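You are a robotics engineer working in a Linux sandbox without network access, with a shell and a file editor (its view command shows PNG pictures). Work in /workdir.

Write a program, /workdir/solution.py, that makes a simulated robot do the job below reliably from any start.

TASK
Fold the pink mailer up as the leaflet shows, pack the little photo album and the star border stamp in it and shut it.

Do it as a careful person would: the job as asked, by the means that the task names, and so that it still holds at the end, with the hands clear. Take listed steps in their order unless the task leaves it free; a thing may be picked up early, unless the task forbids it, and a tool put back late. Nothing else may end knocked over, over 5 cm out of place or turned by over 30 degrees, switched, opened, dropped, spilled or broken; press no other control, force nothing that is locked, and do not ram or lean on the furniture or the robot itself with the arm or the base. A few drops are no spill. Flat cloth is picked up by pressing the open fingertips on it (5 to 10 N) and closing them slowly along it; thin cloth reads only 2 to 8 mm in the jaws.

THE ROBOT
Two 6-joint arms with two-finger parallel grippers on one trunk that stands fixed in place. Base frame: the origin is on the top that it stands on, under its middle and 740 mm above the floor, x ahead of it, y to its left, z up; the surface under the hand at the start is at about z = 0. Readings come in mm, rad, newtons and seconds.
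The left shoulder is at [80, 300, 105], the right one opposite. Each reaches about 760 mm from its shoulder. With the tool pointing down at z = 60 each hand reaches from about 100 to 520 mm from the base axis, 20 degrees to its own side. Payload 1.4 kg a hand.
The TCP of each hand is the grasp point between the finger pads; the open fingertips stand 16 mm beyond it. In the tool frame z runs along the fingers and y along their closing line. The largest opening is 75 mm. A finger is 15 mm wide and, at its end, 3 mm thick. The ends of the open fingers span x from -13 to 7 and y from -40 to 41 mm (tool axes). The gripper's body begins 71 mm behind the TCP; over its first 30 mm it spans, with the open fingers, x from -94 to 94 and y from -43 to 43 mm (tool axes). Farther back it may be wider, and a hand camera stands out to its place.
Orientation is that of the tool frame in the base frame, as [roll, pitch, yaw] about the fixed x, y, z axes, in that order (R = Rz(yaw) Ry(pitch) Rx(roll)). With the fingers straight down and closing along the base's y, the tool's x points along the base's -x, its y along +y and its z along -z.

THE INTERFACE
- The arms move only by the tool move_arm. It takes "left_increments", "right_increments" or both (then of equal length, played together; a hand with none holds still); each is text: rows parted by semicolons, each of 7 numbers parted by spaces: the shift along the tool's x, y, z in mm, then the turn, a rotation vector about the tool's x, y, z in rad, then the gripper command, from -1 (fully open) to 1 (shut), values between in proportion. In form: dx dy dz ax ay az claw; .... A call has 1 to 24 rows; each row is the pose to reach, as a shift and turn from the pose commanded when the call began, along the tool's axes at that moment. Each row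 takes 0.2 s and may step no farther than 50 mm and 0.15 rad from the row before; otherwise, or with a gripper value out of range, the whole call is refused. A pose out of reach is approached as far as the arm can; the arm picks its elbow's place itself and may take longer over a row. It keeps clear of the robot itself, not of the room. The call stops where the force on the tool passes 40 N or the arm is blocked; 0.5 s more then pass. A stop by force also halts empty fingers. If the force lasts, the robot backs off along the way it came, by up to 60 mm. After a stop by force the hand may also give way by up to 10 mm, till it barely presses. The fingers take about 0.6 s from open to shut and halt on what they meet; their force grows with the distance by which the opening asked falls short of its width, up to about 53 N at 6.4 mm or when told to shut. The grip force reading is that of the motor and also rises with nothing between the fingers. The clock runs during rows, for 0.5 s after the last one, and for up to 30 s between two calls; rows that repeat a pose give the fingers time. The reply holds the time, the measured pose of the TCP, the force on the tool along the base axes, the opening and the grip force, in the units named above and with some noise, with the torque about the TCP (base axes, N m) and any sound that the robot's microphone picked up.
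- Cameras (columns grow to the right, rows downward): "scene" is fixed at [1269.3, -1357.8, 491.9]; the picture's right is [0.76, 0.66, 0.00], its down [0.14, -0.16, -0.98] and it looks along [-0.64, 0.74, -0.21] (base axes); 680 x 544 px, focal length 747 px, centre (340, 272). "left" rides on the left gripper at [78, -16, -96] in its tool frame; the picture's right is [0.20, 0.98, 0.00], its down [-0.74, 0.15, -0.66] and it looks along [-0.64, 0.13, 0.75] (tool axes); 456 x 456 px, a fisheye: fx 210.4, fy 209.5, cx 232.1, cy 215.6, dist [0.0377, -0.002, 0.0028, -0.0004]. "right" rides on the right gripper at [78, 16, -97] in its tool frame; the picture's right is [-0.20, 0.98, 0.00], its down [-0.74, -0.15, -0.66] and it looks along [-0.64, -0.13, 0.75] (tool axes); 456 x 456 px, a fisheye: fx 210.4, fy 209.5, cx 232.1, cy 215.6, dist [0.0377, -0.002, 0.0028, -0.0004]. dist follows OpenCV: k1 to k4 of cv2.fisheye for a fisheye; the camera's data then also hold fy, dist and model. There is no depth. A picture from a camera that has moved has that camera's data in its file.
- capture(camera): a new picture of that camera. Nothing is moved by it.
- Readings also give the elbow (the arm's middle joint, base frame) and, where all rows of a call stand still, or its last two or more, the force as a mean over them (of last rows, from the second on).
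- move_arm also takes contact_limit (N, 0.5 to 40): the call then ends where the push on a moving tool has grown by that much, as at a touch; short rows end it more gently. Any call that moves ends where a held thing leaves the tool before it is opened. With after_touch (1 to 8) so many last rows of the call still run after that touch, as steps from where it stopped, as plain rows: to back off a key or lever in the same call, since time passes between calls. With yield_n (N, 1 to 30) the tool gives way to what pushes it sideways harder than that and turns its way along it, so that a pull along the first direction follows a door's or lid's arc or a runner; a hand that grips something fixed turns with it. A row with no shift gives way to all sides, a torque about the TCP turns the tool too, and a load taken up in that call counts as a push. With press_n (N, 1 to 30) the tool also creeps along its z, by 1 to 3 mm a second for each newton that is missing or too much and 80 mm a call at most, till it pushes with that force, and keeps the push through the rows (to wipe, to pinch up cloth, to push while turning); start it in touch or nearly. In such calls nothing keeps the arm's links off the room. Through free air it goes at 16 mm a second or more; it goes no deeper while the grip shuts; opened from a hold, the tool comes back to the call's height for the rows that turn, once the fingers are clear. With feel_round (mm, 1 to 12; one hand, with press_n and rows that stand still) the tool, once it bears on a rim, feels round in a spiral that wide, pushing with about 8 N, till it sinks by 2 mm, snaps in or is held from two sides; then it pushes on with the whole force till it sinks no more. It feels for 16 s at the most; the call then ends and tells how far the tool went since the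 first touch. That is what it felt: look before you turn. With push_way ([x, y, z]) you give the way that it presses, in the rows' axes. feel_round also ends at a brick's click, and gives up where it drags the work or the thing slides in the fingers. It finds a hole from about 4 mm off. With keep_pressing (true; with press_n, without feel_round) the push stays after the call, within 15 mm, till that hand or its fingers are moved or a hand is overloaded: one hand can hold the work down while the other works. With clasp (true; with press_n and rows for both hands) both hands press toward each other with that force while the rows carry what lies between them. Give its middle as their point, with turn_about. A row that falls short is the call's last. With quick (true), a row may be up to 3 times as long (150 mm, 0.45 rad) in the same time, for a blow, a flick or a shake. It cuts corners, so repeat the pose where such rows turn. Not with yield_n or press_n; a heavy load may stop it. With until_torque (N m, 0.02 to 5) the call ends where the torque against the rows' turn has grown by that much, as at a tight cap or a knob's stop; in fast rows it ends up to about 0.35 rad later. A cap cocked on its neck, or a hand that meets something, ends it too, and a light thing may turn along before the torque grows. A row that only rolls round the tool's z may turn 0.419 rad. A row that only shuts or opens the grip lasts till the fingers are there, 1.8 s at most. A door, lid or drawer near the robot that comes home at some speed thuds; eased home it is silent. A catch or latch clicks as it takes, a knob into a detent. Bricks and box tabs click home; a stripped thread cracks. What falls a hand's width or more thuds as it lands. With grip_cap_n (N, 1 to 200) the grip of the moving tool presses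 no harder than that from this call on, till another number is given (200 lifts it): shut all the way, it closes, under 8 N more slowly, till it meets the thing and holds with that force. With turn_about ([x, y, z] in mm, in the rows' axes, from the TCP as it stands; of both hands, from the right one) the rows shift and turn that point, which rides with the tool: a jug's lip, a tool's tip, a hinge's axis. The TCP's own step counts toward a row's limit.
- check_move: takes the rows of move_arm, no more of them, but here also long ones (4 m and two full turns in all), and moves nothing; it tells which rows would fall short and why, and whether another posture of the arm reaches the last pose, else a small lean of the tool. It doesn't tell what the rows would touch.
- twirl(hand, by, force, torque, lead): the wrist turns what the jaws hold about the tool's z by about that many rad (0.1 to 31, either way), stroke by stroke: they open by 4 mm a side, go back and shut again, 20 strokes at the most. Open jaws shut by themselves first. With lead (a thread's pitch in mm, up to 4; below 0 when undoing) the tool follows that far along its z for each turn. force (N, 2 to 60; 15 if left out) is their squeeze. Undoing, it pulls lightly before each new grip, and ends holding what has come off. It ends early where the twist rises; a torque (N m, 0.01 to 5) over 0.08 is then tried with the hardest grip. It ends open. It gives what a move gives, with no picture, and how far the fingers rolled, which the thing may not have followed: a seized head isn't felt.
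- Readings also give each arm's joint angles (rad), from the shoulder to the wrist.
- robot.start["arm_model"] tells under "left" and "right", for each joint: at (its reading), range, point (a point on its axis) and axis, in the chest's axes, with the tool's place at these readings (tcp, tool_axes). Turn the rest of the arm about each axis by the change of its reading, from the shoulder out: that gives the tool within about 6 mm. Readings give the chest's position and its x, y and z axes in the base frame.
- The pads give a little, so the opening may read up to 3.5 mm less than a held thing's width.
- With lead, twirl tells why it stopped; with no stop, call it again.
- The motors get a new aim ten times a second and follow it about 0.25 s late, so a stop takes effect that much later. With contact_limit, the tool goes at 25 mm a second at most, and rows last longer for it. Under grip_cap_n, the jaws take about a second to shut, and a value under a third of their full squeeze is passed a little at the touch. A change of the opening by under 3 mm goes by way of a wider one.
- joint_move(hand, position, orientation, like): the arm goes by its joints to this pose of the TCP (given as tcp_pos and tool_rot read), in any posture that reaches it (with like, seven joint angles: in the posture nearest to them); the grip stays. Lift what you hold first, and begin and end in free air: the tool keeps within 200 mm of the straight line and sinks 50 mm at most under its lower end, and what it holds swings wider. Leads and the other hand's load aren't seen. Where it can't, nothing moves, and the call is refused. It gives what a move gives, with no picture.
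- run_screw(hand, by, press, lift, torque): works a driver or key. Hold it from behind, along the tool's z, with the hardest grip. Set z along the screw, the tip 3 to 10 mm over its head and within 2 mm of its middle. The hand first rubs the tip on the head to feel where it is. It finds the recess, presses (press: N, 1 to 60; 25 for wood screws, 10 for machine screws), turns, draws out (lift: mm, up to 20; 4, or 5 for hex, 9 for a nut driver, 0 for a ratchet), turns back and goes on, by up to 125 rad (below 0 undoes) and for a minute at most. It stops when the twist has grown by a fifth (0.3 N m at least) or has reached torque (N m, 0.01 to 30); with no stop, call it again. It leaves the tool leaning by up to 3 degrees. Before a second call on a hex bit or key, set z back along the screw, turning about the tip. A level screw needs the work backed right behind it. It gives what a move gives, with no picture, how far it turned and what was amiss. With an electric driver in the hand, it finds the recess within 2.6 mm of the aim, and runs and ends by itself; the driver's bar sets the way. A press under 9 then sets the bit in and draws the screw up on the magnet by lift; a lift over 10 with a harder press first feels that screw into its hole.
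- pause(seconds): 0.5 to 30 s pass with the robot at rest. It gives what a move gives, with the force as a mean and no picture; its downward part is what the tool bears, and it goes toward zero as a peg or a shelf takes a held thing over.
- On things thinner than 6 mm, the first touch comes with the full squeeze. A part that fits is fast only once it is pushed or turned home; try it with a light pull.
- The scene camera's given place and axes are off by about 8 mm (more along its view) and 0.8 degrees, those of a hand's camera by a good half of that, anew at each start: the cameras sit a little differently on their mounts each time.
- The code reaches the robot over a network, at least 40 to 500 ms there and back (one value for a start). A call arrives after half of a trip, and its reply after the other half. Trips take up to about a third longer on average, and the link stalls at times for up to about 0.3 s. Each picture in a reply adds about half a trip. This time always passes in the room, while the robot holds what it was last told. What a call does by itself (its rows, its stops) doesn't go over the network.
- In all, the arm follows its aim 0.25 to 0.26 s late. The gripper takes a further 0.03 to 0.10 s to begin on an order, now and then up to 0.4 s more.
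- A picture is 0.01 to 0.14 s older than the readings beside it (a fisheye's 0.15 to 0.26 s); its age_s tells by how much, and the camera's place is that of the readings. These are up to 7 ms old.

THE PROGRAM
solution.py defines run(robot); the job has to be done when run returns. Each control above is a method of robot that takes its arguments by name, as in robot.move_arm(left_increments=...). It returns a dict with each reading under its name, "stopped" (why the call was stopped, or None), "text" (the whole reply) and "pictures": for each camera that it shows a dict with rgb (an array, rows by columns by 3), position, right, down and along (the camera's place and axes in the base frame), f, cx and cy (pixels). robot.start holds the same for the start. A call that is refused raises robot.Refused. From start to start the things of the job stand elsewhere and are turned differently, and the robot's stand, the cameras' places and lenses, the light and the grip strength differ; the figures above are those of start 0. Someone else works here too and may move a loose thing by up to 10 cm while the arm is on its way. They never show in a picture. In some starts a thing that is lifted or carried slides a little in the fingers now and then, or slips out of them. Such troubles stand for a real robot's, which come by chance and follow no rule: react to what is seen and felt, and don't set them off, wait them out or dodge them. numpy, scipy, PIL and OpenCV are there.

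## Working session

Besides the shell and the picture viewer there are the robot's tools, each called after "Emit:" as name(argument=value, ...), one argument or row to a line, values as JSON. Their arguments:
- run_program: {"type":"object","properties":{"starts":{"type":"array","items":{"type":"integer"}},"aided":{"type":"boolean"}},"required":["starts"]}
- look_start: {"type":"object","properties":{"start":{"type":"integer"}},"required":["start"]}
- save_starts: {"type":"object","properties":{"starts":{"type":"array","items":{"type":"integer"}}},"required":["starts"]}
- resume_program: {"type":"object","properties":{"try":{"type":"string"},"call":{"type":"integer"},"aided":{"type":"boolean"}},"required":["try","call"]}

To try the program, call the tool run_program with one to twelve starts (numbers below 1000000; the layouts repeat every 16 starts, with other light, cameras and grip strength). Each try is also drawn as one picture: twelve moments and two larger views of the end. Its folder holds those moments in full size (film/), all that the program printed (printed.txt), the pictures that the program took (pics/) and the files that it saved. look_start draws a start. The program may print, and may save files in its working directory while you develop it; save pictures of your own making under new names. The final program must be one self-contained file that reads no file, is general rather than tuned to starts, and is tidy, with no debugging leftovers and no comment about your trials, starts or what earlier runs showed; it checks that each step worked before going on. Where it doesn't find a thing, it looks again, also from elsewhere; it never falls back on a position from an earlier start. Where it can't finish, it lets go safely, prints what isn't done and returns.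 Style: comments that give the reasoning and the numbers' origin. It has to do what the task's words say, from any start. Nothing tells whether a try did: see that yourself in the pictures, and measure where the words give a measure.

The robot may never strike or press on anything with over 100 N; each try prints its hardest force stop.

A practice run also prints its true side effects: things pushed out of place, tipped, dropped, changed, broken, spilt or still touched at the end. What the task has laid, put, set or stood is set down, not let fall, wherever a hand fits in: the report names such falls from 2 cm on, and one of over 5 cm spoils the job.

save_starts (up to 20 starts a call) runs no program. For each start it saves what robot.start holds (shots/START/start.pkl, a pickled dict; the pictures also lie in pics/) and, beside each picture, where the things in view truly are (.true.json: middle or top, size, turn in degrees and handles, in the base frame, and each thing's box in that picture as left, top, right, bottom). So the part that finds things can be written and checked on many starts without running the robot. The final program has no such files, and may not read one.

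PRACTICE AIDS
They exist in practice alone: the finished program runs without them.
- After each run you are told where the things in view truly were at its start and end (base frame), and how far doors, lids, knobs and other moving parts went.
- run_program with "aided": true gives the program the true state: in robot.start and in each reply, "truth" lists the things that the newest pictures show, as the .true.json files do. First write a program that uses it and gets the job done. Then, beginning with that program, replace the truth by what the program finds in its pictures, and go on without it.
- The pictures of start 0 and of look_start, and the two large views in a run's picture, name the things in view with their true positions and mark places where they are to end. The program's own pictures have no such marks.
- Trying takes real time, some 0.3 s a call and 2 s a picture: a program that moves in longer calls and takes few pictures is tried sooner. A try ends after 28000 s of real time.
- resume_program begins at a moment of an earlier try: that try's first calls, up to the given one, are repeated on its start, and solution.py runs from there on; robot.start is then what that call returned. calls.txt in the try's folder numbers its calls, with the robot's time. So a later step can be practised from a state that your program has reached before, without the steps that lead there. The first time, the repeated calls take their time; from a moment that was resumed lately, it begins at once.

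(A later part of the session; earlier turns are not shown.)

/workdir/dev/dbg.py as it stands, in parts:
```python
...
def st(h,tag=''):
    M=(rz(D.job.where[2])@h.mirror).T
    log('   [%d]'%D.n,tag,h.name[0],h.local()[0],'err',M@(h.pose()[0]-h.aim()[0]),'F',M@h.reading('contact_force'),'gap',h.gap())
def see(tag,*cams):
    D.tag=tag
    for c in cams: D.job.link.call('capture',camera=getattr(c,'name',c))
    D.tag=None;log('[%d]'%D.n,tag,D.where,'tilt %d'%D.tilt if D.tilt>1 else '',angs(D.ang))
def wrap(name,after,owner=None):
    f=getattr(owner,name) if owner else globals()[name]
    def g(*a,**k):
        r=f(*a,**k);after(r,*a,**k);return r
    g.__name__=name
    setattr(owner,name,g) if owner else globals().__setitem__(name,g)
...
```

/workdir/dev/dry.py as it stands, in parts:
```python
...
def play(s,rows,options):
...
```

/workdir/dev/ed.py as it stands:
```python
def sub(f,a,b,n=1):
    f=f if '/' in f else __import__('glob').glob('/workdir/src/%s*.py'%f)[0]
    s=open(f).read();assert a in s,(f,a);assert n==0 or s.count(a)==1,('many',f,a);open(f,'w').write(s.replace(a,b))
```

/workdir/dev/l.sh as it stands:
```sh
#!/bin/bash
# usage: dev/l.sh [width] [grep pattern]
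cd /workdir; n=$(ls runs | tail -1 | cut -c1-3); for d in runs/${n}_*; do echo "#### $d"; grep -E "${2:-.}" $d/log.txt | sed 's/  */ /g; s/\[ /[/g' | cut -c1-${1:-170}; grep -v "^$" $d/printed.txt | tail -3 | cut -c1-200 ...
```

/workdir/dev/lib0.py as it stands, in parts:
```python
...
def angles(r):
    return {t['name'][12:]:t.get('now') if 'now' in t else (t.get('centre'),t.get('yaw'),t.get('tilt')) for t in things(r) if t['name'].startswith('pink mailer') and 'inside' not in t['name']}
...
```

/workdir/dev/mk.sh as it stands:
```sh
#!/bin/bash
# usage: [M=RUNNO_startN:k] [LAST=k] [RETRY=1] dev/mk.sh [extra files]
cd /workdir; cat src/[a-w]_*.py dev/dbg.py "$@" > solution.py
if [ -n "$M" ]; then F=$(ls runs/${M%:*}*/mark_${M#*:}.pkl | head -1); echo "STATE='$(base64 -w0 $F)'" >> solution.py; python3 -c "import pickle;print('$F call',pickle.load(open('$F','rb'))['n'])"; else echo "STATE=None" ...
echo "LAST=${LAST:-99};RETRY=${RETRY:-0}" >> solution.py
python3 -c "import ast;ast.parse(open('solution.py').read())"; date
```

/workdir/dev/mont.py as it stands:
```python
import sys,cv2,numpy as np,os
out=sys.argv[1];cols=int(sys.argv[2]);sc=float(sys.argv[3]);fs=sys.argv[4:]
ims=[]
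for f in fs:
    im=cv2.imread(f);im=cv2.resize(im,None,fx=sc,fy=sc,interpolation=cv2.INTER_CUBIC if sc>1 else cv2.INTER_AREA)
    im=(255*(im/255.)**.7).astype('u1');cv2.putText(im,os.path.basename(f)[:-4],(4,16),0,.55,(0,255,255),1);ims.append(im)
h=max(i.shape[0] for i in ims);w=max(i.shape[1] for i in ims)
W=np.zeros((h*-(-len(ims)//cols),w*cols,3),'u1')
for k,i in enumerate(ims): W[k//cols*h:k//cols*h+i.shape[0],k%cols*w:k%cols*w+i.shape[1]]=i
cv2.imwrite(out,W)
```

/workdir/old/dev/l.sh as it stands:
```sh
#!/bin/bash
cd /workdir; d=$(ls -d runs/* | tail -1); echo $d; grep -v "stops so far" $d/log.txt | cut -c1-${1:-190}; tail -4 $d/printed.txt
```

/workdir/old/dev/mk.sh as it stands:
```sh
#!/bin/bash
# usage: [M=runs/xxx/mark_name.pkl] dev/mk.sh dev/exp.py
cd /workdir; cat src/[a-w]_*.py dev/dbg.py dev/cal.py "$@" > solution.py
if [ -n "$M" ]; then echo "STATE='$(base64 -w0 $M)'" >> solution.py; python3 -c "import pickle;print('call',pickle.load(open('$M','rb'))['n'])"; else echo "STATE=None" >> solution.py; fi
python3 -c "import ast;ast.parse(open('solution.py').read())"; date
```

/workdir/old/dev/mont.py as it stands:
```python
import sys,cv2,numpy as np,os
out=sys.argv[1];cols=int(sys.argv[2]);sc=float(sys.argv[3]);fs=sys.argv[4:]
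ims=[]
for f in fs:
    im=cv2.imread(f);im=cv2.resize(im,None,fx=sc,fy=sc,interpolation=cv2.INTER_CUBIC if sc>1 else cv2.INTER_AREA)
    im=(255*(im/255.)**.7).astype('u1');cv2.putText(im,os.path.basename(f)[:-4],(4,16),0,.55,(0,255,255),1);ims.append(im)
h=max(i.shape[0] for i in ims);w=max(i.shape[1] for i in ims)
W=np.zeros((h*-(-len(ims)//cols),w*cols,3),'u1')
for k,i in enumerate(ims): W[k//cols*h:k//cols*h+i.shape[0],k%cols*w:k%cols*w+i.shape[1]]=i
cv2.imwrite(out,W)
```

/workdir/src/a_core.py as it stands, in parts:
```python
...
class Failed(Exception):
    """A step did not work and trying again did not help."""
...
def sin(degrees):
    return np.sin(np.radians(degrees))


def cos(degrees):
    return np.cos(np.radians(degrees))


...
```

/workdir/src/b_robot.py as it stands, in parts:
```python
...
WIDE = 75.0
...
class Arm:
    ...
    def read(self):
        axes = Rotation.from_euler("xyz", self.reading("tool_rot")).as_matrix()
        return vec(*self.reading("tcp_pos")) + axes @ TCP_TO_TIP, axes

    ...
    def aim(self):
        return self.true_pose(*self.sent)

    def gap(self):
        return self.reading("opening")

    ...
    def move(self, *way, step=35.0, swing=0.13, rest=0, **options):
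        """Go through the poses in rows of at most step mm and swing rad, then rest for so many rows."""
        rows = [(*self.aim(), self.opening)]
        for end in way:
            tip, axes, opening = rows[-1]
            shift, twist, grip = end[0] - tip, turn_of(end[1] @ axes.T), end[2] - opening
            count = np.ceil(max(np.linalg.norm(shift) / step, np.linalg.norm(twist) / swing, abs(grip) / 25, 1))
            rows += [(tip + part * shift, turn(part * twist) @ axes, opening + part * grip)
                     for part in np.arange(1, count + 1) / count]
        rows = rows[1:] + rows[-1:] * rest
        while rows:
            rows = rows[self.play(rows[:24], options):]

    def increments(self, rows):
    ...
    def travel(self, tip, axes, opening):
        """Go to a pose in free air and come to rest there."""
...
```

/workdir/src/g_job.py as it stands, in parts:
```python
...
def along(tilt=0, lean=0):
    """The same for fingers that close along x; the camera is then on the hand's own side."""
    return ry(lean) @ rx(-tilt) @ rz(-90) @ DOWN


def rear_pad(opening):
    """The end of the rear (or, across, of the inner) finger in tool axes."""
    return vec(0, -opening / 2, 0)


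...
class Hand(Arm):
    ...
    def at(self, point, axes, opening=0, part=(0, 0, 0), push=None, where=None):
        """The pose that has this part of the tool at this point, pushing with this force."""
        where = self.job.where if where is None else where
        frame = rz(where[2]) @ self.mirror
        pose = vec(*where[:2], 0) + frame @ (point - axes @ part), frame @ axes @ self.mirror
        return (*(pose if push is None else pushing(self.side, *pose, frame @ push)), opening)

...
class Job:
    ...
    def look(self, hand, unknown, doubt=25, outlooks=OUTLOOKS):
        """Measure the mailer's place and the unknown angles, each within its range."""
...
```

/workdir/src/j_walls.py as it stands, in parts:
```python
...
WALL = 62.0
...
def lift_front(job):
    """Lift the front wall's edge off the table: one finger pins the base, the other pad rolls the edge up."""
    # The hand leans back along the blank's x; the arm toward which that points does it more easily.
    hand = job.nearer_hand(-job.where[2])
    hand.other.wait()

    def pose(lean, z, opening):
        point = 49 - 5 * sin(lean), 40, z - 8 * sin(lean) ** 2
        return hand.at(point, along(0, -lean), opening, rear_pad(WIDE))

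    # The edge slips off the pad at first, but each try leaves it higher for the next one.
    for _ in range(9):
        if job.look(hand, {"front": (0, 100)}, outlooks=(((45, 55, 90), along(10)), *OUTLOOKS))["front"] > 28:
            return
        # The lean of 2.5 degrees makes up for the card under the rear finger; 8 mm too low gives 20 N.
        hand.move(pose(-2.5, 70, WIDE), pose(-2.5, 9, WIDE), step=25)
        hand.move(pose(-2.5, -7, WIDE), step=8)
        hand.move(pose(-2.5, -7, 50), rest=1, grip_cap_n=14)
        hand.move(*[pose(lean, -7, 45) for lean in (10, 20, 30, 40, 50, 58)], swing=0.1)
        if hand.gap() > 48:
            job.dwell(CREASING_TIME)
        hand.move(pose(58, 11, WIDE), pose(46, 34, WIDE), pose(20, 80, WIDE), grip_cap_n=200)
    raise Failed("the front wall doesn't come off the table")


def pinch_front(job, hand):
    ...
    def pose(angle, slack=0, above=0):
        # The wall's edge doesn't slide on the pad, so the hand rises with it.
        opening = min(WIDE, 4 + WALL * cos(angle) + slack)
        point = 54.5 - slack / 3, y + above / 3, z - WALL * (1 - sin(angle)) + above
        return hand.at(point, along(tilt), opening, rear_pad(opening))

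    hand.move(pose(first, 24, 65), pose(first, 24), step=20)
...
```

Emit:
run_program(
  starts=[0,5,10,9],
  aided=true,
)

```text
start 0: the program ran to its end; ended at 392 s after 186 calls; force stops 0; side effects: none; picture: runs/047_start0/film.png
truly, at the start (base frame, mm): pink mailer middle [248.0, -33.0, 2.0], turned 71.0 degrees; little photo album middle [157.0, -425.0, 10.0], turned -87.0 degrees; pink mailer inside top [244.0, -32.0, 3.0], turned 71.0 degrees; star border stamp middle [177.0, 250.0, 11.0], turned 84.0 degrees; pink mailer right inner wall middle [310.0, 146.0, 2.0], turned to 0.0 degrees (shut 90.0, open 0.0); pink mailer right wall top middle [298.0, 113.0, 2.0], turned to 0.0 degrees (shut 90.0, open 0.0); pink mailer right outer wall middle [287.0, 80.0, 2.0], turned to -0.0 degrees (shut 90.0, open 0.0); pink mailer right front ear middle [366.0, 42.0, 2.0], turned to -0.0 degrees (shut 90.0, open 0.0); pink mailer right back ear middle [202.0, 99.0, 2.0], turned to 0.0 degrees (shut 90.0, open 0.0); pink mailer right lid wing middle [115.0, 119.0, 2.0], turned to 0.0 degrees (shut 90.0, open 0.0); pink mailer left inner wall middle [186.0, -212.0, 2.0], turned to 0.0 degrees (shut 90.0, open 0.0); folded cream baby top middle [-149.0, -787.0, 34.0], turned 91.0 degrees; folded blue baby top middle [-154.0, -788.0, 14.0], turned 89.0 degrees; pink mailer front wall middle [331.0, -62.0, 2.0], turned to 0.0 degrees (shut 90.0, open 0.0); cream keepsake tray middle [-152.0, -790.0, 13.0], turned 90.0 degrees; pink mailer left wall top middle [197.0, -179.0, 2.0], turned to 0.0 degrees (shut 90.0, open 0.0)
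truly, at the end (base frame, mm): pink mailer middle [245.0, 15.0, 2.0], turned 91.0 degrees; little photo album middle [157.0, -425.0, 10.0], turned -87.0 degrees; pink mailer inside top [241.0, 15.0, 3.0], turned 91.0 degrees; star border stamp middle [249.0, 292.0, 11.0], turned -180.0 degrees; pink mailer right front ear middle [326.0, 126.0, 17.0], turned to 0.0 degrees (shut 90.0, open 0.0); pink mailer front wall middle [328.0, 16.0, 18.0], turned to 31.0 degrees (shut 90.0, open 0.0); pink mailer right outer wall middle [244.0, 135.0, 2.0], turned to 0.1 degrees (shut 90.0, open 0.0); pink mailer left inner wall middle [247.0, -174.0, 2.0], turned to 0.1 degrees (shut 90.0, open 0.0); pink mailer right wall top middle [243.0, 170.0, 2.0], turned to -0.1 degrees (shut 90.0, open 0.0); pink mailer left front ear middle [328.0, -94.0, 17.0], turned to -0.0 degrees (shut 90.0, open 0.0); pink mailer left wall top middle [246.0, -140.0, 2.0], turned to 0.1 degrees (shut 90.0, open 0.0); pink mailer right inner wall middle [243.0, 204.0, 2.0], turned to -0.1 degrees (shut 90.0, open 0.0); pink mailer left outer wall middle [246.0, -105.0, 2.0], turned to 0.1 degrees (shut 90.0, open 0.0); pink mailer right back ear middle [157.0, 124.0, 2.0], turned to 0.4 degrees (shut 90.0, open 0.0); pink mailer back wall middle [157.0, 14.0, 2.0], turned to -0.2 degrees (shut 90.0, open 0.0); pink mailer left back ear middle [159.0, -96.0, 2.0], turned to 0.2 degrees (shut 90.0, open 0.0)
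truly, parts that move: pink mailer right inner wall turns from 90 (shut) to 0 (open) degrees: 0 at the start, -0.1 to 0 on the way, -0.1 at the end; pink mailer right wall top turns from 90 (shut) to 0 (open) degrees: 0 at the start, -0.1 to 0 on the way, -0.1 at the end; pink mailer right outer wall turns from 90 (shut) to 0 (open) degrees: -0 at the start, -0 to 0.6 on the way, 0.1 at the end; pink mailer right front ear turns from 90 (shut) to 0 (open) degrees: -0 at the start, -0 to -0 on the way, 0 at the end; pink mailer right back ear turns from 90 (shut) to 0 (open) degrees: 0 at the start, 0 to 0.4 on the way, 0.4 at the end; pink mailer right lid wing turns from 90 (shut) to 0 (open) degrees: 0 at the start, 0 to 0.1 on the way, 0.1 at the end; pink mailer left inner wall turns from 90 (shut) to 0 (open) degrees: 0 at the start, 0 to 0.1 on the way, 0.1 at the end; pink mailer front wall turns from 90 (shut) to 0 (open) degrees: 0 at the start, 0 to 68.7 on the way, 31 at the end

start 5: the program ran to its end; ended at 271 s after 164 calls; force stops 0; side effects: none; picture: runs/047_start5/film.png
truly, at the start (base frame, mm): pink mailer middle [170.0, 29.0, 2.0], turned 101.0 degrees; little photo album middle [253.0, -409.0, 10.0], turned 131.0 degrees; pink mailer inside top [167.0, 28.0, 3.0], turned 101.0 degrees; star border stamp middle [274.0, 353.0, 11.0], turned -29.0 degrees; pink mailer right front ear middle [235.0, 153.0, 2.0], turned to -0.0 degrees (shut 90.0, open 0.0); pink mailer right inner wall middle [135.0, 215.0, 2.0], turned to 0.0 degrees (shut 90.0, open 0.0); pink mailer right wall top middle [141.0, 181.0, 2.0], turned to 0.0 degrees (shut 90.0, open 0.0); pink mailer front wall middle [257.0, 45.0, 2.0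], turned to 0.0 degrees (shut 90.0, open 0.0); pink mailer right outer wall middle [148.0, 147.0, 2.0], turned to -0.0 degrees (shut 90.0, open 0.0); pink mailer left inner wall middle [206.0, -157.0, 2.0], turned to 0.0 degrees (shut 90.0, open 0.0); pink mailer left wall top middle [200.0, -123.0, 2.0], turned to 0.0 degrees (shut 90.0, open 0.0); pink mailer right back ear middle [65.0, 121.0, 2.0], turned to 0.0 degrees (shut 90.0, open 0.0); pink mailer left front ear middle [276.0, -63.0, 2.0], turned to -0.0 degrees (shut 90.0, open 0.0); pink mailer left outer wall middle [193.0, -89.0, 2.0], turned to -0.0 degrees (shut 90.0, open 0.0); pink mailer left back ear middle [106.0, -95.0, 2.0], turned to 0.0 degrees (shut 90.0, open 0.0); pink mailer back wall middle [84.0, 12.0, 2.0], turned to -0.0 degrees (shut 90.0, open 0.0)
truly, at the end (base frame, mm): pink mailer middle [285.0, -23.0, 2.0], turned 91.0 degrees; little photo album middle [253.0, -409.0, 10.0], turned 131.0 degrees; pink mailer inside top [281.0, -23.0, 3.0], turned 91.0 degrees; star border stamp middle [274.0, 353.0, 11.0], turned -29.0 degrees; pink mailer left front ear middle [371.0, -131.0, 17.0], turned to 0.0 degrees (shut 90.0, open 0.0); pink mailer front wall middle [369.0, -21.0, 18.0], turned to 31.1 degrees (shut 90.0, open 0.0); pink mailer left outer wall middle [288.0, -143.0, 2.0], turned to 0.4 degrees (shut 90.0, open 0.0); pink mailer left wall top middle [289.0, -178.0, 2.0], turned to -0.0 degrees (shut 90.0, open 0.0); pink mailer left inner wall middle [290.0, -212.0, 2.0], turned to -0.0 degrees (shut 90.0, open 0.0); pink mailer right front ear middle [365.0, 89.0, 17.0], turned to 0.1 degrees (shut 90.0, open 0.0); pink mailer left back ear middle [202.0, -136.0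, 2.0], turned to 0.3 degrees (shut 90.0, open 0.0); pink mailer back wall middle [197.0, -26.0, 2.0], turned to -0.3 degrees (shut 90.0, open 0.0); pink mailer right outer wall middle [282.0, 97.0, 2.0], turned to 0.0 degrees (shut 90.0, open 0.0); pink mailer right wall top middle [281.0, 131.0, 2.0], turned to -0.0 degrees (shut 90.0, open 0.0); pink mailer right inner wall middle [280.0, 166.0, 2.0], turned to -0.0 degrees (shut 90.0, open 0.0); pink mailer right back ear middle [196.0, 84.0, 2.0], turned to 0.3 degrees (shut 90.0, open 0.0)
truly, parts that move: pink mailer right front ear turns from 90 (shut) to 0 (open) degrees: -0 at the start, -0 to 0.1 on the way, 0.1 at the end; pink mailer right inner wall turns from 90 (shut) to 0 (open) degrees: 0 at the start, 0 to 0 on the way, -0 at the end; pink mailer right wall top turns from 90 (shut) to 0 (open) degrees: 0 at the start, 0 to 0 on the way, -0 at the end; pink mailer front wall turns from 90 (shut) to 0 (open) degrees: 0 at the start, 0 to 67 on the way, 31.1 at the end; pink mailer right outer wall turns from 90 (shut) to 0 (open) degrees: -0 at the start, -0 to 0.1 on the way, 0 at the end; pink mailer left inner wall turns from 90 (shut) to 0 (open) degrees: 0 at the start, 0 to 0 on the way, -0 at the end; pink mailer left wall top turns from 90 (shut) to 0 (open) degrees: 0 at the start, 0 to 0 on the way, -0 at the end; pink mailer right back ear turns from 90 (shut) to 0 (open) degrees: 0 at the start, 0 to 0.3 on the way, 0.3 at the end

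start 10: the program ran to its end; ended at 376 s after 199 calls; force stops 0; side effects: swap box front is still touched; picture: runs/047_start10/film.png
truly, at the start (base frame, mm): pink mailer middle [304.0, -202.0, 2.0], turned 99.0 degrees; little photo album middle [218.0, -629.0, 10.0], turned -162.0 degrees; pink mailer inside top [300.0, -203.0, 3.0], turned 99.0 degrees; star border stamp middle [324.0, 240.0, 11.0], turned 154.0 degrees; pink mailer left front ear middle [406.0, -298.0, 2.0], turned to -0.0 degrees (shut 90.0, open 0.0); pink mailer left outer wall middle [322.0, -321.0, 2.0], turned to -0.0 degrees (shut 90.0, open 0.0); pink mailer left wall top middle [327.0, -355.0, 2.0], turned to 0.0 degrees (shut 90.0, open 0.0); pink mailer front wall middle [390.0, -189.0, 2.0], turned to 0.0 degrees (shut 90.0, open 0.0); pink mailer left inner wall middle [332.0, -389.0, 2.0], turned to 0.0 degrees (shut 90.0, open 0.0); pink mailer left back ear middle [234.0, -324.0, 2.0], turned to 0.0 degrees (shut 90.0, open 0.0); pink mailer back wall middle [217.0, -215.0, 2.0], turned to -0.0 degrees (shut 90.0, open 0.0); pink mailer right front ear middle [373.0, -80.0, 2.0], turned to -0.0 degrees (shut 90.0, open 0.0); pink mailer right outer wall middle [286.0, -83.0, 2.0], turned to -0.0 degrees (shut 90.0, open 0.0); pink mailer left lid wing middle [146.0, -327.0, 2.0], turned to 0.0 degrees (shut 90.0, open 0.0); pink mailer right back ear middle [202.0, -106.0, 2.0], turned to 0.0 degrees (shut 90.0, open 0.0); pink mailer right wall top middle [281.0, -49.0, 2.0], turned to 0.0 degrees (shut 90.0, open 0.0)
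truly, at the end (base frame, mm): pink mailer middle [219.0, -32.0, 2.0], turned 109.0 degrees; little photo album middle [218.0, -629.0, 10.0], turned -162.0 degrees; pink mailer inside top [215.0, -33.0, 3.0], turned 109.0 degrees; star border stamp middle [245.0, 289.0, 11.0], turned -180.0 degrees; pink mailer left front ear middle [325.0, -112.0, 26.0], turned to 0.0 degrees (shut 90.0, open 0.0); pink mailer front wall middle [289.0, -7.0, 27.0], turned to 55.9 degrees (shut 90.0, open 0.0); pink mailer left outer wall middle [259.0, -145.0, 2.0], turned to 0.1 degrees (shut 90.0, open 0.0); pink mailer left wall top middle [270.0, -178.0, 2.0], turned to -0.0 degrees (shut 90.0, open 0.0); pink mailer left inner wall middle [281.0, -210.0, 2.0], turned to 0.0 degrees (shut 90.0, open 0.0); pink mailer right front ear middle [252.0, 96.0, 27.0], turned to 0.2 degrees (shut 90.0, open 0.0); pink mailer left back ear middle [173.0, -164.0, 2.0], turned to 0.3 degrees (shut 90.0, open 0.0); pink mailer back wall middle [136.0, -61.0, 2.0], turned to -0.1 degrees (shut 90.0, open 0.0); pink mailer right outer wall middle [180.0, 82.0, 2.0], turned to 0.0 degrees (shut 90.0, open 0.0); pink mailer right inner wall middle [157.0, 147.0, 2.0], turned to 0.0 degrees (shut 90.0, open 0.0); pink mailer right wall top middle [168.0, 115.0, 2.0], turned to -0.0 degrees (shut 90.0, open 0.0); pink mailer right back ear middle [101.0, 44.0, 2.0], turned to 0.2 degrees (shut 90.0, open 0.0)
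truly, parts that move: pink mailer left front ear turns from 90 (shut) to 0 (open) degrees: -0 at the start, -0 to -0 on the way, 0 at the end; pink mailer left outer wall turns from 90 (shut) to 0 (open) degrees: -0 at the start, -0 to 0.3 on the way, 0.1 at the end; pink mailer left wall top turns from 90 (shut) to 0 (open) degrees: 0 at the start, 0 to 0 on the way, -0 at the end; pink mailer front wall turns from 90 (shut) to 0 (open) degrees: 0 at the start, 0 to 73.4 on the way, 55.9 at the end; pink mailer left inner wall turns from 90 (shut) to 0 (open) degrees: 0 at the start, 0 to 0 on the way, 0 at the end; pink mailer left back ear turns from 90 (shut) to 0 (open) degrees: 0 at the start, 0 to 0.3 on the way, 0.3 at the end; pink mailer back wall turns from 90 (shut) to 0 (open) degrees: -0 at the start, -0.1 to -0 on the way, -0.1 at the end; pink mailer right front ear turns from 90 (shut) to 0 (open) degrees: -0 at the start, -0 to 0.2 on the way, 0.2 at the end

start 9: the program ran to its end; ended at 337 s after 197 calls; force stops 0; side effects: swap box front is still touched; picture: runs/047_start9/film.png
truly, at the start (base frame, mm): pink mailer middle [245.0, 202.0, 2.0], turned 128.0 degrees; little photo album middle [215.0, -214.0, 10.0], turned -5.0 degrees; pink mailer inside top [242.0, 199.0, 3.0], turned 128.0 degrees; star border stamp middle [284.0, 495.0, 11.0], turned -146.0 degrees; pink mailer right inner wall middle [129.0, 352.0, 2.0], turned to 0.0 degrees (shut 90.0, open 0.0); pink mailer right wall top middle [150.0, 325.0, 2.0], turned to 0.0 degrees (shut 90.0, open 0.0); pink mailer right front ear middle [246.0, 342.0, 2.0], turned to -0.0 degrees (shut 90.0, open 0.0); pink mailer right outer wall middle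 [172.0, 297.0, 2.0], turned to -0.0 degrees (shut 90.0, open 0.0); pink mailer right back ear middle [109.0, 236.0, 2.0], turned to 0.0 degrees (shut 90.0, open 0.0); pink mailer front wall middle [314.0, 255.0, 2.0], turned to 0.0 degrees (shut 90.0, open 0.0); pink mailer left inner wall middle [360.0, 52.0, 2.0], turned to 0.0 degrees (shut 90.0, open 0.0); pink mailer left wall top middle [339.0, 79.0, 2.0], turned to 0.0 degrees (shut 90.0, open 0.0); pink mailer right lid wing middle [45.0, 175.0, 2.0], turned to 0.0 degrees (shut 90.0, open 0.0); pink mailer left lid wing middle [167.0, 16.0, 2.0], turned to 0.0 degrees (shut 90.0, open 0.0); pink mailer left back ear middle [243.0, 62.0, 2.0], turned to 0.0 degrees (shut 90.0, open 0.0); pink mailer back wall middle [175.0, 148.0, 2.0], turned to -0.0 degrees (shut 90.0, open 0.0)
truly, at the end (base frame, mm): pink mailer middle [249.0, 11.0, 2.0], turned 114.0 degrees; little photo album middle [244.0, -299.0, 10.0], turned -1.0 degrees; pink mailer inside top [245.0, 10.0, 3.0], turned 114.0 degrees; star border stamp middle [284.0, 495.0, 11.0], turned -146.0 degrees; pink mailer front wall middle [320.0, 43.0, 24.0], turned to 47.2 degrees (shut 90.0, open 0.0); pink mailer left front ear middle [364.0, -57.0, 24.0], turned to 0.0 degrees (shut 90.0, open 0.0); pink mailer left outer wall middle [298.0, -98.0, 2.0], turned to 0.0 degrees (shut 90.0, open 0.0); pink mailer left wall top middle [313.0, -130.0, 2.0], turned to -0.0 degrees (shut 90.0, open 0.0); pink mailer right front ear middle [274.0, 143.0, 24.0], turned to 0.0 degrees (shut 90.0, open 0.0); pink mailer left inner wall middle [327.0, -161.0, 2.0], turned to -0.0 degrees (shut 90.0, open 0.0); pink mailer back wall middle [168.0, -25.0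, 2.0], turned to 0.0 degrees (shut 90.0, open 0.0); pink mailer left back ear middle [215.0, -125.0, 2.0], turned to 0.2 degrees (shut 90.0, open 0.0); pink mailer right outer wall middle [199.0, 120.0, 2.0], turned to 0.1 degrees (shut 90.0, open 0.0); pink mailer right inner wall middle [171.0, 183.0, 2.0], turned to 0.0 degrees (shut 90.0, open 0.0); pink mailer right wall top middle [185.0, 152.0, 2.0], turned to -0.0 degrees (shut 90.0, open 0.0); pink mailer right back ear middle [125.0, 76.0, 2.0], turned to 0.3 degrees (shut 90.0, open 0.0)
truly, parts that move: pink mailer right inner wall turns from 90 (shut) to 0 (open) degrees: 0 at the start, 0 to 0 on the way, 0 at the end; pink mailer right wall top turns from 90 (shut) to 0 (open) degrees: 0 at the start, -0.1 to 0 on the way, -0 at the end; pink mailer right front ear turns from 90 (shut) to 0 (open) degrees: -0 at the start, -0 to -0 on the way, 0 at the end; pink mailer right outer wall turns from 90 (shut) to 0 (open) degrees: -0 at the start, -0 to 0.1 on the way, 0.1 at the end; pink mailer right back ear turns from 90 (shut) to 0 (open) degrees: 0 at the start, 0 to 0.3 on the way, 0.3 at the end; pink mailer front wall turns from 90 (shut) to 0 (open) degrees: 0 at the start, 0 to 47.2 on the way, 47.2 at the end; pink mailer left inner wall turns from 90 (shut) to 0 (open) degrees: 0 at the start, 0 to 0 on the way, -0 at the end; pink mailer left wall top turns from 90 (shut) to 0 (open) degrees: 0 at the start, 0 to 0 on the way, -0 at the end
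```

```bash
cd /workdir && dev/l.sh 190
```

```text
#### runs/047_start0
== 0 survey call 0 t=0
search [260. -35. -21.] 0.58 true [248. -33. -19.]
cal [247.8 -33.7 -19.4] true [248. -33. -19.] n 10 miss [1 2 3 2 3 2 3 1 2 4] cam [1.7 -0.2 -3.8] [3.3 6. -2. ]
== 1 make_room album call 31 t=71
[33] album 0.87 [154. -429. 272.] true (157.0, -425.0, 10.0, -87.0, 0)
== 2 make_room stamp call 34 t=82
[36] stamp 0.80 [177. 254. 87.] true (177.0, 250.0, 11.0, 84.0, 0)
[39] stamp 0.82 [181. 250. 264.] true (177.0, 250.0, 11.0, 84.0, 0)
 [40] left hand would fall short: row 2 (row 2: the arm would meet the robot's body; short by 54.0 mm and 0.0 rad; another posture of the arm reaches the last pose)
 [41] left hand would fall short: row 1, 2, 3, 4, 5, 6, 7, 8, 9, 10, 11, 12, 13, 14 (row 1: the arm would meet the robot's body; short by 6.0 mm and 0.157 rad; no clear posture
 [42] left hand would fall short: row 3 (row 3: the arm would meet the robot's body; short by 66.0 mm and 0.0 rad; no clear posture reaches the last pose from here; it does wit
 [43] left hand would fall short: row 1, 2, 3, 4, 5, 6, 7, 8, 9, 10, 11, 12, 13, 14, 15, 16 (row 1: the arm would meet the robot's body; short by 6.0 mm and 0.14 rad; no clear 
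 grasp (180, 15)
[46] stamp 0.84 [181. 249. 264.] true (177.0, 250.0, 11.0, 84.0, 0)
 [51] felt 7.8 l [-158.7 251.4 6.3] err [-0.2 -0.9 3.2] F [-1. -5.6 13.5] gap 74.5
 [59] felt 12.6 l [-113.6 305.7 11.5] err [-0.2 0.4 2.4] F [2.6 1.4 6.9] gap 39.5
== 3 settle call 62 t=131
[64] fit r [249.1 -33.5 -19.4] s 0.74 n 350 | d [1.4 0.1 -0.1] 
 [70] felt 6.0 r [-10.9 0.1 4.8] err [-0.9 0.1 3.8] F [-0.1 -0.6 8.9] gap 0.0
[74] fit r [250.2 -14.5 -18.2] s 0.75 n 356 | d [1.4 1.2 0.2] 
 [106] felt 5.9 l [9.1 23.3 5. ] err [-1. 0.2 2.6] F [0.6 -1.6 6.9] gap 0.0
 [140] felt 6.7 r [10.5 24. 5.5] err [0.5 0.9 3.3] F [-1.1 1.7 10. ] gap 0.0
cal [249. -15.3 -18. ] true [249. -15. -18.] n 28 miss [3 1 3 2 4 2 2 3 1 2 2 3 2 1 3 3 4 1 3 2 1 2 1 1 2 2 1 1] cam [0.6 -0.1 -2.5] [4. 6.6 -3.8]
== 4 lift_front call 143 t=275
[146] fit l [250.1 -14. -18.2] s 0.61 n 328 F=0 | d [1.1 1.3 -0.2] F=0
[153] fit l [250.9 -11.9 -17.3] s 0.59 n 325 F=5 | d [0.8 1.3 -0.2] F=6
[160] fit l [251.5 -10.9 -16.7] s 0.59 n 325 F=7 | d [1.5 1.4 -0.7] F=7
[167] fit l [246.8 -8.3 -15.9] s 0.57 n 320 F=8 | d [1.8 0.9 0.2] F=8
[175] fit l [243.4 -6.7 -15.9] s 0.55 n 318 F=37 | d [1.4 0.6 0.2] F=38
== 5 start_back call 175 t=372
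[177] fit l [243.3 -6.4 -15.8] s 0.73 n 344 F=35 | d [1.3 0.8 0.2] F=38
 [182] stopped in row 1 (left hand): the held thing left the tool; the commanded pose is now the measured one
 [183] REFUSED the robot refused a move: row 1 steps farther than a row can; nothing moved
FAIL Failed('the robot refused a move: row 1 steps farther than a row can; nothing moved') [('start_back', 1100), ('look', 808), ('travel', 282)]
[186] end [245. 15. 1.] F=31
#### runs/047_start10
== 0 survey call 0 t=0
search [315. -200. 9.] 0.63 true [304. -202. 9.]
search [355. -215. -51.] 0.05 true [304. -202. 9.]
cal [307.2 -201. 7.7] true [304. -202. 9.] n 9 miss [0 2 5 1 1 1 4 1 1] cam [-0.3 5.3 -1.2] [5.4 3.9 -0.3]
== 1 make_room album call 31 t=65
[34] album 0.72 [217. -631. 198.] true (218.0, -629.0, 10.0, -162.0, 0)
== 2 make_room stamp call 36 t=81
[38] stamp 0.83 [326. 242. 334.] true (324.0, 240.0, 11.0, 154.0, 0)
[41] stamp 0.77 [329. 243. 154.] true (324.0, 240.0, 11.0, 154.0, 0)
[44] stamp 0.77 [329. 244. 154.] true (324.0, 240.0, 11.0, 154.0, 0)
 [52] felt 0.1 l [73.9 441.6 -1.8] err [-0.4 -1. 4.2] F [5. -0.3 15.2] gap 74.9
 [61] felt 9.6 l [1.6 497.1 8.2] err [0.4 -0.2 2.2] F [1. -0.3 10.5] gap 39.4
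== 3 settle call 64 t=125
[66] fit r [309.5 -204.1 7.5] s 0.87 n 347 | d [2.3 -3.1 -0.1] 
 [72] felt 4.8 r [-11.2 -0.6 4. ] err [-1.2 -0.6 2.9] F [0. -0.9 7.2] gap 0.0
[76] fit r [278.2 -52.2 17.7] s 0.74 n 311 | d [0.9 1.8 0. ] 
 [82] felt 6.5 r [-11.6 -0.5 5. ] err [-1.6 -0.5 4. ] F [0.2 -2.9 12.3] gap 0.0
[86] fit r [265.4 -25.8 19.8] s 0.80 n 351 | d [3.2 0.2 1.1] 
 [92] felt 7.2 r [-11.7 -0.5 5.5] err [-1.7 -0.4 4.5] F [0.3 -2.7 12.9] gap 0.0
[96] fit r [258.7 -15. 20.7] s 0.82 n 344 | d [2.5 0.1 1. ] 
 [129] felt 5.1 l [10.2 24. 3.5] err [0.2 0.9 4.3] F [-1.2 -1.2 12.4] gap 0.0
 [163] felt 7.5 r [10.3 24.3 5.9] err [0.3 1.2 3.7] F [0.4 -0.7 11.8] gap 0.0
cal [257.9 -17.8 20.7] true [253. -16. 21.] n 28 miss [1 1 2 1 2 3 2 1 2 1 1 1 1 1 3 2 4 3 2 2 1 3 1 2 1 2 2 1] cam [-1.1 5.7 1.3] [6.7 3.5 -1.3]
== 4 lift_front call 166 t=290
[169] fit r [259.9 -19. 20.9] s 0.62 n 323 F=1 | d [2.1 -1.2 0.1] F=0
[176] fit r [255.5 -22.3 20.5] s 0.63 n 301 F=1 | d [1.6 -1.4 -0.2] F=0
[183] fit r [259.8 -22.7 19.8] s 0.60 n 325 F=8 | d [2. -1.8 0.1] F=7
[191] fit r [259.6 -23.2 19.9] s 0.59 n 307 F=40 | d [1.7 -1.4 0.2] F=41
== 5 start_back call 191 t=362
[193] fit r [259.3 -23.4 20. ] s 0.82 n 351 F=39 | d [1.5 -1.6 0.3] F=41
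FAIL Failed("the front wall isn't between the fingers") [('start_back', 1097), ('pinch_front', 1080), ('check_pinch', 775)]
[199] end [219. -32. 19.] F=56
#### runs/047_start5
== 0 survey call 0 t=0
search [205. -5. 15.] 0.41 true [170. 29. 11.]
search [165. 30. 12.] 0.15 true [170. 29. 11.]
cal [151.4 32.2 11.4] true [170. 29. 11.] n 10 miss [1 2 5 3 4 5 3 5 2 5] cam [2.2 2. 5.4] [-3.9 2. 5.3]
== 1 make_room album call 31 t=58
[33] album 0.88 [239. -410. 131.] true (253.0, -409.0, 10.0, 131.0, 0)
== 2 make_room stamp call 34 t=68
[36] stamp 0.89 [250. 361. 151.] true (274.0, 353.0, 11.0, -29.0, 0)
== 3 settle call 37 t=78
[39] fit l [154.1 32.5 11.6] s 0.81 n 347 | d [2.7 0.3 0.2] 
 [44] felt 6.5 l [-11.2 -0.2 5.7] err [-1.2 -0.3 1.6] F [0.8 -2.4 6.2] gap 0.0
[48] fit l [215.2 13.5 10.5] s 0.73 n 338 | d [0.8 0.3 0.1] 
 [54] felt 6.0 l [-11.6 0.1 4.6] err [-1.6 0. 3.6] F [-0.4 -3.7 10.7] gap 0.0
[58] fit l [237.2 6.8 10.2] s 0.78 n 351 | d [0.8 0.6 -0.1] 
 [89] felt 6.5 l [10.6 23.5 5.2] err [0.7 0.3 3. ] F [0.8 -1.4 9.1] gap 0.0
 [124] felt 3.8 r [10.1 24. 2.8] err [0.3 0.7 3.6] F [1.2 -1.2 8.2] gap 0.1
cal [234.1 6.4 9.9] true [255. 3. 10.] n 28 miss [2 2 3 2 1 2 2 3 1 1 1 5 1 1 3 2 2 2 2 1 2 3 1 1 2 3 2 1] cam [2.2 1.9 4.7] [-3.9 1.6 6.4]
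== 4 lift_front call 127 t=198
[130] fit r [236.3 5.4 9.9] s 0.65 n 295 F=0 | d [2.1 -1. -0.1] F=0
[137] fit r [233.7 4.4 9.3] s 0.63 n 294 F=10 | d [1.6 -0. 0.3] F=9
[145] fit r [231. 2.3 9. ] s 0.61 n 285 F=37 | d [2.8 -1.2 0.1] F=37
== 5 start_back call 145 t=247
[147] fit r [230.5 2.3 9.1] s 0.70 n 345 F=35 | d [2.4 -1.1 0.2] F=37
 [152] stopped in row 8 (right hand): the held thing left the tool; the commanded pose is now the measured one
[155] fit l [307.3 -36.7 -3.4] s -0.48 n 351 F=93 | d [43.2 -17.1 -4.4] F=31
[157] fit l [315.3 -39. 1.4] s -0.34 n 317 F=89 | d [51.1 -19.4 0.5] F=31
[159] fit l [267.6 -18.9 1.9] s 0.32 n 326 F=88 | d [3.4 0.6 0.9] F=31
[161] fit l [267.2 -23.5 1.7] s 0.23 n 299 F=88 | d [3.1 -3.9 0.7] F=31
FAIL Failed("the mailer doesn't look as it should") [('start_back', 1100), ('look', 813)]
[164] end [285. -23. 1.] F=31
#### runs/047_start9
== 0 survey call 0 t=0
search [240. 190. 42.] 0.51 true [245. 202. 38.]
search [205. 160. 57.] 0.04 true [245. 202. 38.]
cal [247.2 202.2 38.6] true [245. 202. 38.] n 9 miss [2 1 1 2 2 2 2 5 1] cam [-6.9 2. 5.1] [-3.9 -2.6 6.8]
== 1 make_room album call 31 t=62
[33] album 0.85 [218. -215. 356.] true (215.0, -214.0, 10.0, -5.0, 0)
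[36] album 0.80 [220. -212. -4.] true (215.0, -214.0, 10.0, -5.0, 0)
[39] album 0.80 [219. -212. -4.] true (215.0, -214.0, 10.0, -5.0, 0)
 [46] felt 3.4 r [-287. 301.7 1. ] err [-0.6 1. 4. ] F [2.9 0.2 18.5] gap 75.2
 [55] felt 11.0 r [-316.7 387.5 8.9] err [-0.5 -0.1 2.9] F [1.4 0.8 15.6] gap 51.6
== 2 make_room stamp call 58 t=102
[61] stamp 0.85 [280. 506. 215.] true (284.0, 495.0, 11.0, -146.0, 0)
== 3 settle call 63 t=117
[65] fit l [248.5 205.7 38.8] s 0.69 n 342 | d [1.2 3.5 0.2] 
 [71] felt 5.0 l [-10.8 0.4 3.3] err [-0.8 0.4 2.3] F [1.2 -2.9 11.4] gap 0.1
[75] fit l [251.6 57.1 30.6] s 0.67 n 318 | d [1.4 -0.1 1. ] 
 [80] felt 6.9 l [-9.2 0.3 6. ] err [0.8 0.3 2. ] F [0.1 -2.2 6.6] gap 0.1
[84] fit l [250.4 24.9 28.2] s 0.71 n 351 | d [1.1 1.6 0.6] 
 [90] felt 7.6 l [-9.7 0.9 6. ] err [0.3 0.9 5. ] F [0.5 -3.8 12.7] gap 0.1
[94] fit l [249.1 14.7 27.5] s 0.73 n 340 | d [1.9 0.5 0.9] 
 [125] felt 8.3 l [10.6 23.8 6.4] err [0.6 0.7 4.2] F [-0.3 -2.5 13.8] gap 0.1
 [160] felt 5.2 r [8.8 24.1 3.5] err [-1.2 1. 4.3] F [0.1 -1.7 12.9] gap 0.0
cal [247.7 16.6 26.8] true [245. 14. 26.] n 28 miss [2 2 2 2 2 3 0 1 1 1 1 3 0 1 4 3 4 2 3 2 1 3 2 2 1 3 3 4] cam [-5.5 2.3 3.5] [-4.2 -3.7 8.8]
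== 4 lift_front call 163 t=264
[166] fit r [250.2 15.8 26.7] s 0.56 n 287 F=1 | d [2.5 -0.8 -0. ] F=0
[173] fit r [250.5 14.8 26.1] s 0.54 n 287 F=1 | d [1.7 -0.8 -0.7] F=0
[180] fit r [253.6 14.7 25.6] s 0.55 n 287 F=1 | d [1.8 -1. -0.2] F=0
 [184] stopped in row 13 (right hand): the held thing left the tool; the commanded pose is now the measured one
[189] fit r [252. 12.7 24.9] s 0.50 n 290 F=27 | d [3.2 -1. -0.9] F=27
 [193] stopped in row 4 (right hand): the held thing left the tool; the commanded pose is now the measured one
 [194] REFUSED the robot refused a move: row 1 steps farther than a row can; nothing moved
FAIL Failed('the robot refused a move: row 1 steps farther than a row can; nothing moved') [('lift_front', 1057), ('move', 244), ('play', 257)]
[197] end [249. 11. 24.] F=47
```

```bash
cd /workdir && python3 - <<'E'
exec(open('dev/ed.py').read())
sub('b','''        rows = [(*self.aim(), self.opening)]
        for end in way:
''','''        way = [*way, *[way[-1]] * rest]
        while way:
            rows = self.rows(way, step, swing)
            way = rows[self.play(rows[:24], options):]

    def rows(self, way, step, swing):
        rows = [(*self.aim(), self.opening)]
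        for end in way:
''')
sub('b','''            count = np.ceil(max(np.linalg.norm(shift) / step, np.linalg.norm(twist) / swing, abs(grip) / 25, 1))
''','''            count = np.ceil(max(np.linalg.norm(shift) / step, np.linalg.norm(twist) / swing, abs(grip) / 25, 1) - 0.01)
''')
sub('b','''        rows = rows[1:] + rows[-1:] * rest
        while rows:
            rows = rows[self.play(rows[:24], options):]
''','''        return rows[1:]
''')
E
cat > dev/x.py <<'E'
def pinch_front(job, hand):
    y, z, tilt = (58, 17, 32)
    first = min(90, job.look(hand, {"front": (20, 100)})["front"])
    z = max(z, 9 + WALL * (1 - sin(first)))
    o=hand.other
    o.travel(*o.at((70,150,50),along(45)))
    def pose(angle, slack=0, above=0):
        opening = min(WIDE, 4 + WALL * cos(angle) + slack)
        point = 54.5 - slack / 3, y + above / 3, z - WALL * (1 - sin(angle)) + above
        return hand.at(point, along(tilt), opening, rear_pad(opening))
    hand.move(pose(first, 24, 65), pose(first, 24), step=20);st(hand);see('down',hand,o)
    A=np.linspace(first, 90, 10)
    for a in (A[:3],A[3:6],A[6:]):
        hand.move(*map(pose,a), rest=2, grip_cap_n=25);st(hand);see('a',hand,o)
    hand.move((*pose(90)[:2], 0), rest=1, grip_cap_n=200);st(hand);see('shut',hand,o)
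    raise Failed('x')
E
M=047_start5:5 dev/mk.sh dev/x.py
```

```text
runs/047_start5/mark_5.pkl call 145
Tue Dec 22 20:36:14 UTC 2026
```

Emit:
resume_program(
  try="047_start5",
  call=145,
  aided=true,
)

```text
start 5: the program ran to its end; ended at 268 s after 21 calls; force stops 0; side effects: swap box front is still touched; picture: runs/048_start5/film.png
truly, at the start (base frame, mm): pink mailer middle [170.0, 29.0, 2.0], turned 101.0 degrees; little photo album middle [253.0, -409.0, 10.0], turned 131.0 degrees; pink mailer inside top [167.0, 28.0, 3.0], turned 101.0 degrees; star border stamp middle [274.0, 353.0, 11.0], turned -29.0 degrees; pink mailer right front ear middle [235.0, 153.0, 2.0], turned to -0.0 degrees (shut 90.0, open 0.0); pink mailer right inner wall middle [135.0, 215.0, 2.0], turned to 0.0 degrees (shut 90.0, open 0.0); pink mailer right wall top middle [141.0, 181.0, 2.0], turned to 0.0 degrees (shut 90.0, open 0.0); pink mailer front wall middle [257.0, 45.0, 2.0], turned to 0.0 degrees (shut 90.0, open 0.0); pink mailer right outer wall middle [148.0, 147.0, 2.0], turned to -0.0 degrees (shut 90.0, open 0.0); pink mailer left inner wall middle [206.0, -157.0, 2.0], turned to 0.0 degrees (shut 90.0, open 0.0); pink mailer left wall top middle [200.0, -123.0, 2.0], turned to 0.0 degrees (shut 90.0, open 0.0); pink mailer right back ear middle [65.0, 121.0, 2.0], turned to 0.0 degrees (shut 90.0, open 0.0); pink mailer left front ear middle [276.0, -63.0, 2.0], turned to -0.0 degrees (shut 90.0, open 0.0); pink mailer left outer wall middle [193.0, -89.0, 2.0], turned to -0.0 degrees (shut 90.0, open 0.0); pink mailer left back ear middle [106.0, -95.0, 2.0], turned to 0.0 degrees (shut 90.0, open 0.0); pink mailer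 back wall middle [84.0, 12.0, 2.0], turned to -0.0 degrees (shut 90.0, open 0.0)
truly, at the end (base frame, mm): pink mailer middle [206.0, -8.0, 2.0], turned 98.0 degrees; little photo album middle [253.0, -409.0, 10.0], turned 131.0 degrees; pink mailer inside top [202.0, -9.0, 3.0], turned 98.0 degrees; star border stamp middle [274.0, 353.0, 11.0], turned -29.0 degrees; pink mailer left front ear middle [302.0, -105.0, 20.0], turned to 0.0 degrees (shut 90.0, open 0.0); pink mailer front wall middle [287.0, 4.0, 20.0], turned to 36.6 degrees (shut 90.0, open 0.0); pink mailer right front ear middle [270.0, 112.0, 20.0], turned to 0.1 degrees (shut 90.0, open 0.0); pink mailer left outer wall middle [224.0, -127.0, 2.0], turned to 0.1 degrees (shut 90.0, open 0.0); pink mailer right wall top middle [184.0, 145.0, 2.0], turned to -0.0 degrees (shut 90.0, open 0.0); pink mailer right inner wall middle [179.0, 179.0, 2.0], turned to -0.0 degrees (shut 90.0, open 0.0); pink mailer right outer wall middle [189.0, 110.0, 2.0], turned to 0.0 degrees (shut 90.0, open 0.0); pink mailer left wall top middle [229.0, -161.0, 2.0], turned to -0.0 degrees (shut 90.0, open 0.0); pink mailer left inner wall middle [234.0, -195.0, 2.0], turned to -0.0 degrees (shut 90.0, open 0.0); pink mailer left back ear middle [137.0, -130.0, 2.0], turned to 0.2 degrees (shut 90.0, open 0.0); pink mailer back wall middle [119.0, -21.0, 2.0], turned to -0.0 degrees (shut 90.0, open 0.0); pink mailer right back ear middle [105.0, 88.0, 2.0], turned to 0.3 degrees (shut 90.0, open 0.0)
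truly, parts that move: pink mailer right front ear turns from 90 (shut) to 0 (open) degrees: -0 at the start, -0 to 0.1 on the way, 0.1 at the end; pink mailer right inner wall turns from 90 (shut) to 0 (open) degrees: 0 at the start, 0 to 0 on the way, -0 at the end; pink mailer right wall top turns from 90 (shut) to 0 (open) degrees: 0 at the start, 0 to 0 on the way, -0 at the end; pink mailer front wall turns from 90 (shut) to 0 (open) degrees: 0 at the start, 0 to 67 on the way, 36.6 at the end; pink mailer right outer wall turns from 90 (shut) to 0 (open) degrees: -0 at the start, -0 to 0.1 on the way, 0 at the end; pink mailer left inner wall turns from 90 (shut) to 0 (open) degrees: 0 at the start, 0 to 0 on the way, -0 at the end; pink mailer left wall top turns from 90 (shut) to 0 (open) degrees: 0 at the start, 0 to 0 on the way, -0 at the end; pink mailer right back ear turns from 90 (shut) to 0 (open) degrees: 0 at the start, 0 to 0.3 on the way, 0.3 at the end
```

```bash
cd /workdir && dev/l.sh 190; d=$(ls -d runs/048*); python3 dev/mont.py m.png 5 0.65 $(ls $d/v*r.png | sed -n 2,6p) $(ls $d/v*l.png | head -5)
```

```text
#### runs/048_start5
== 5 start_back call 145 t=247
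[147] fit r [230.4 2.5 9.2] s 0.70 n 346 F=35 | d [2.3 -0.9 0.2] F=37
 [149] r [82.3 58.6 10.3] err [-1.3 0.5 1.5] F [-0.2 0.1 1.7] gap 74.9
[151] down [249. 0. 9.] F=37
 [152] r [77.4 58.8 18.6] err [0.2 0.7 -0.2] F [0.6 0.1 0.4] gap 45.8
[154] a [244. -1. 8.] F=37
 [155] r [69.7 57. 28.9] err [0.7 -1.2 -0.8] F [2.2 -0.3 0.2] gap 29.9
[157] a [230. -2. 7.] F=37
 [158] r [57.8 56.8 37.4] err [1.6 -1.4 2. ] F [-0. 0.8 4.5] gap 8.6
[160] a [206. -8. 8.] F=37
 [161] r [57.9 56.7 37.6] err [1.7 -1.5 2.2] F [-0.4 1.1 2.5] gap 8.0
[163] shut [206. -8. 8.] F=37
FAIL Failed('x') [('start_back', 1101), ('pinch_front', 1534)]
[166] end [206. -8. 8.] F=37
```

View /workdir/m.png

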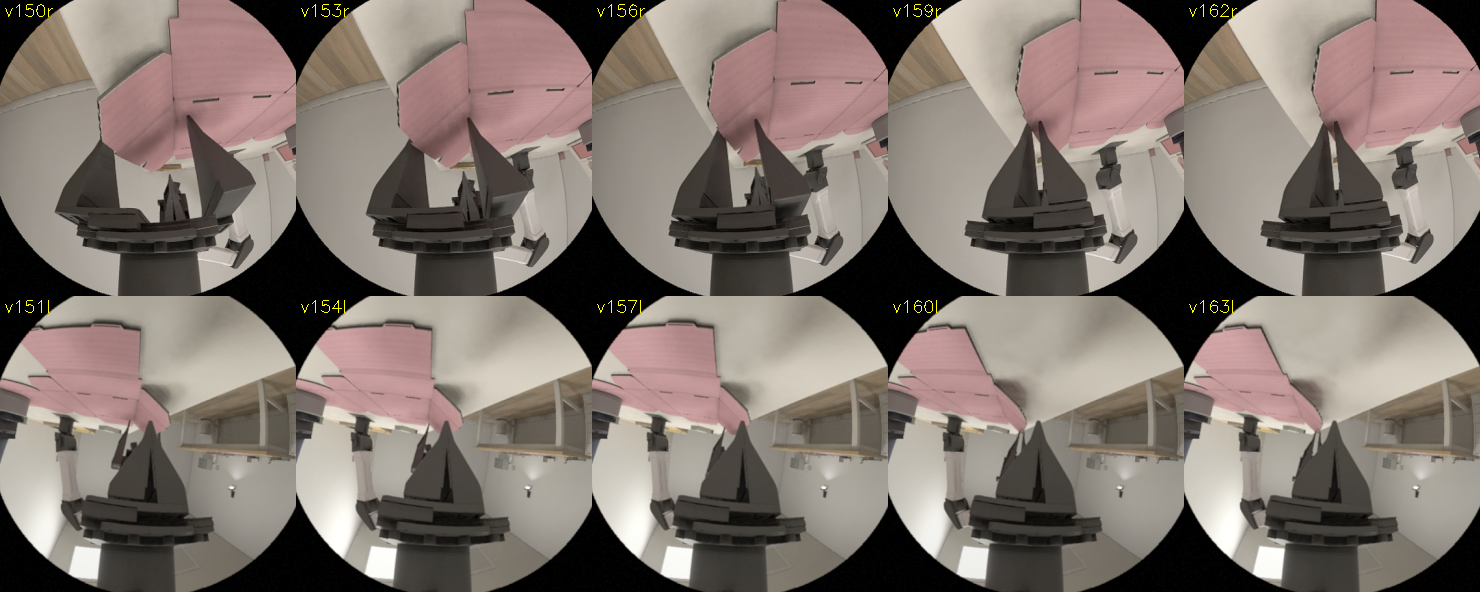

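```bash
cd /workdir && python3 - <<'E'
exec(open('dev/ed.py').read())
sub('j','''    z = max(z, 9 + WALL * (1 - sin(first)))
''','')
sub('j','''        # The wall's edge doesn't slide on the pad, so the hand rises with it.
        opening = min(WIDE, 4 + WALL * cos(angle) + slack)
        point = 54.5 - slack / 3, y + above / 3, z - WALL * (1 - sin(angle)) + above
        return hand.at(point, along(tilt), opening, rear_pad(opening))
''','''        # The rear finger holds the wall's foot, and the lean lets the wall's edge slide up the other pad.
        foot = z * cos(angle) / sin(angle)
        opening = min(WIDE, 4 + WALL * cos(angle) - foot + slack)
        point = 54.5 + foot - slack / 2, y + above / 3, z + above
        return hand.at(point, along(tilt, (90 - angle) / 4), opening, rear_pad(opening))
''')
sub('j','''["front"] > 28:''','''["front"] > 45:''')
sub('j','''if hand.gap() > 48:''','''if hand.gap() > 48 or job.angles["front"] > 20:''')
sub('j','range(9)','range(12)')
E
cat > dev/x.py <<'E'
wrap('check_pinch',lambda r,s,*a:(st(s,'pinch'),see('p',s)),Hand)
wrap('carry',lambda r,s,*a:(st(s,'carried'),see('c',s)),Hand)
wrap('dwell',lambda r,s,*a:see('dwell','scene'),Job)
wrap('nudge_back',lambda r,j,h,*a:see('nudged','scene'))
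E
LAST=9 dev/mk.sh dev/x.py
```

```text
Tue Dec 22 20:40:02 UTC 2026
```

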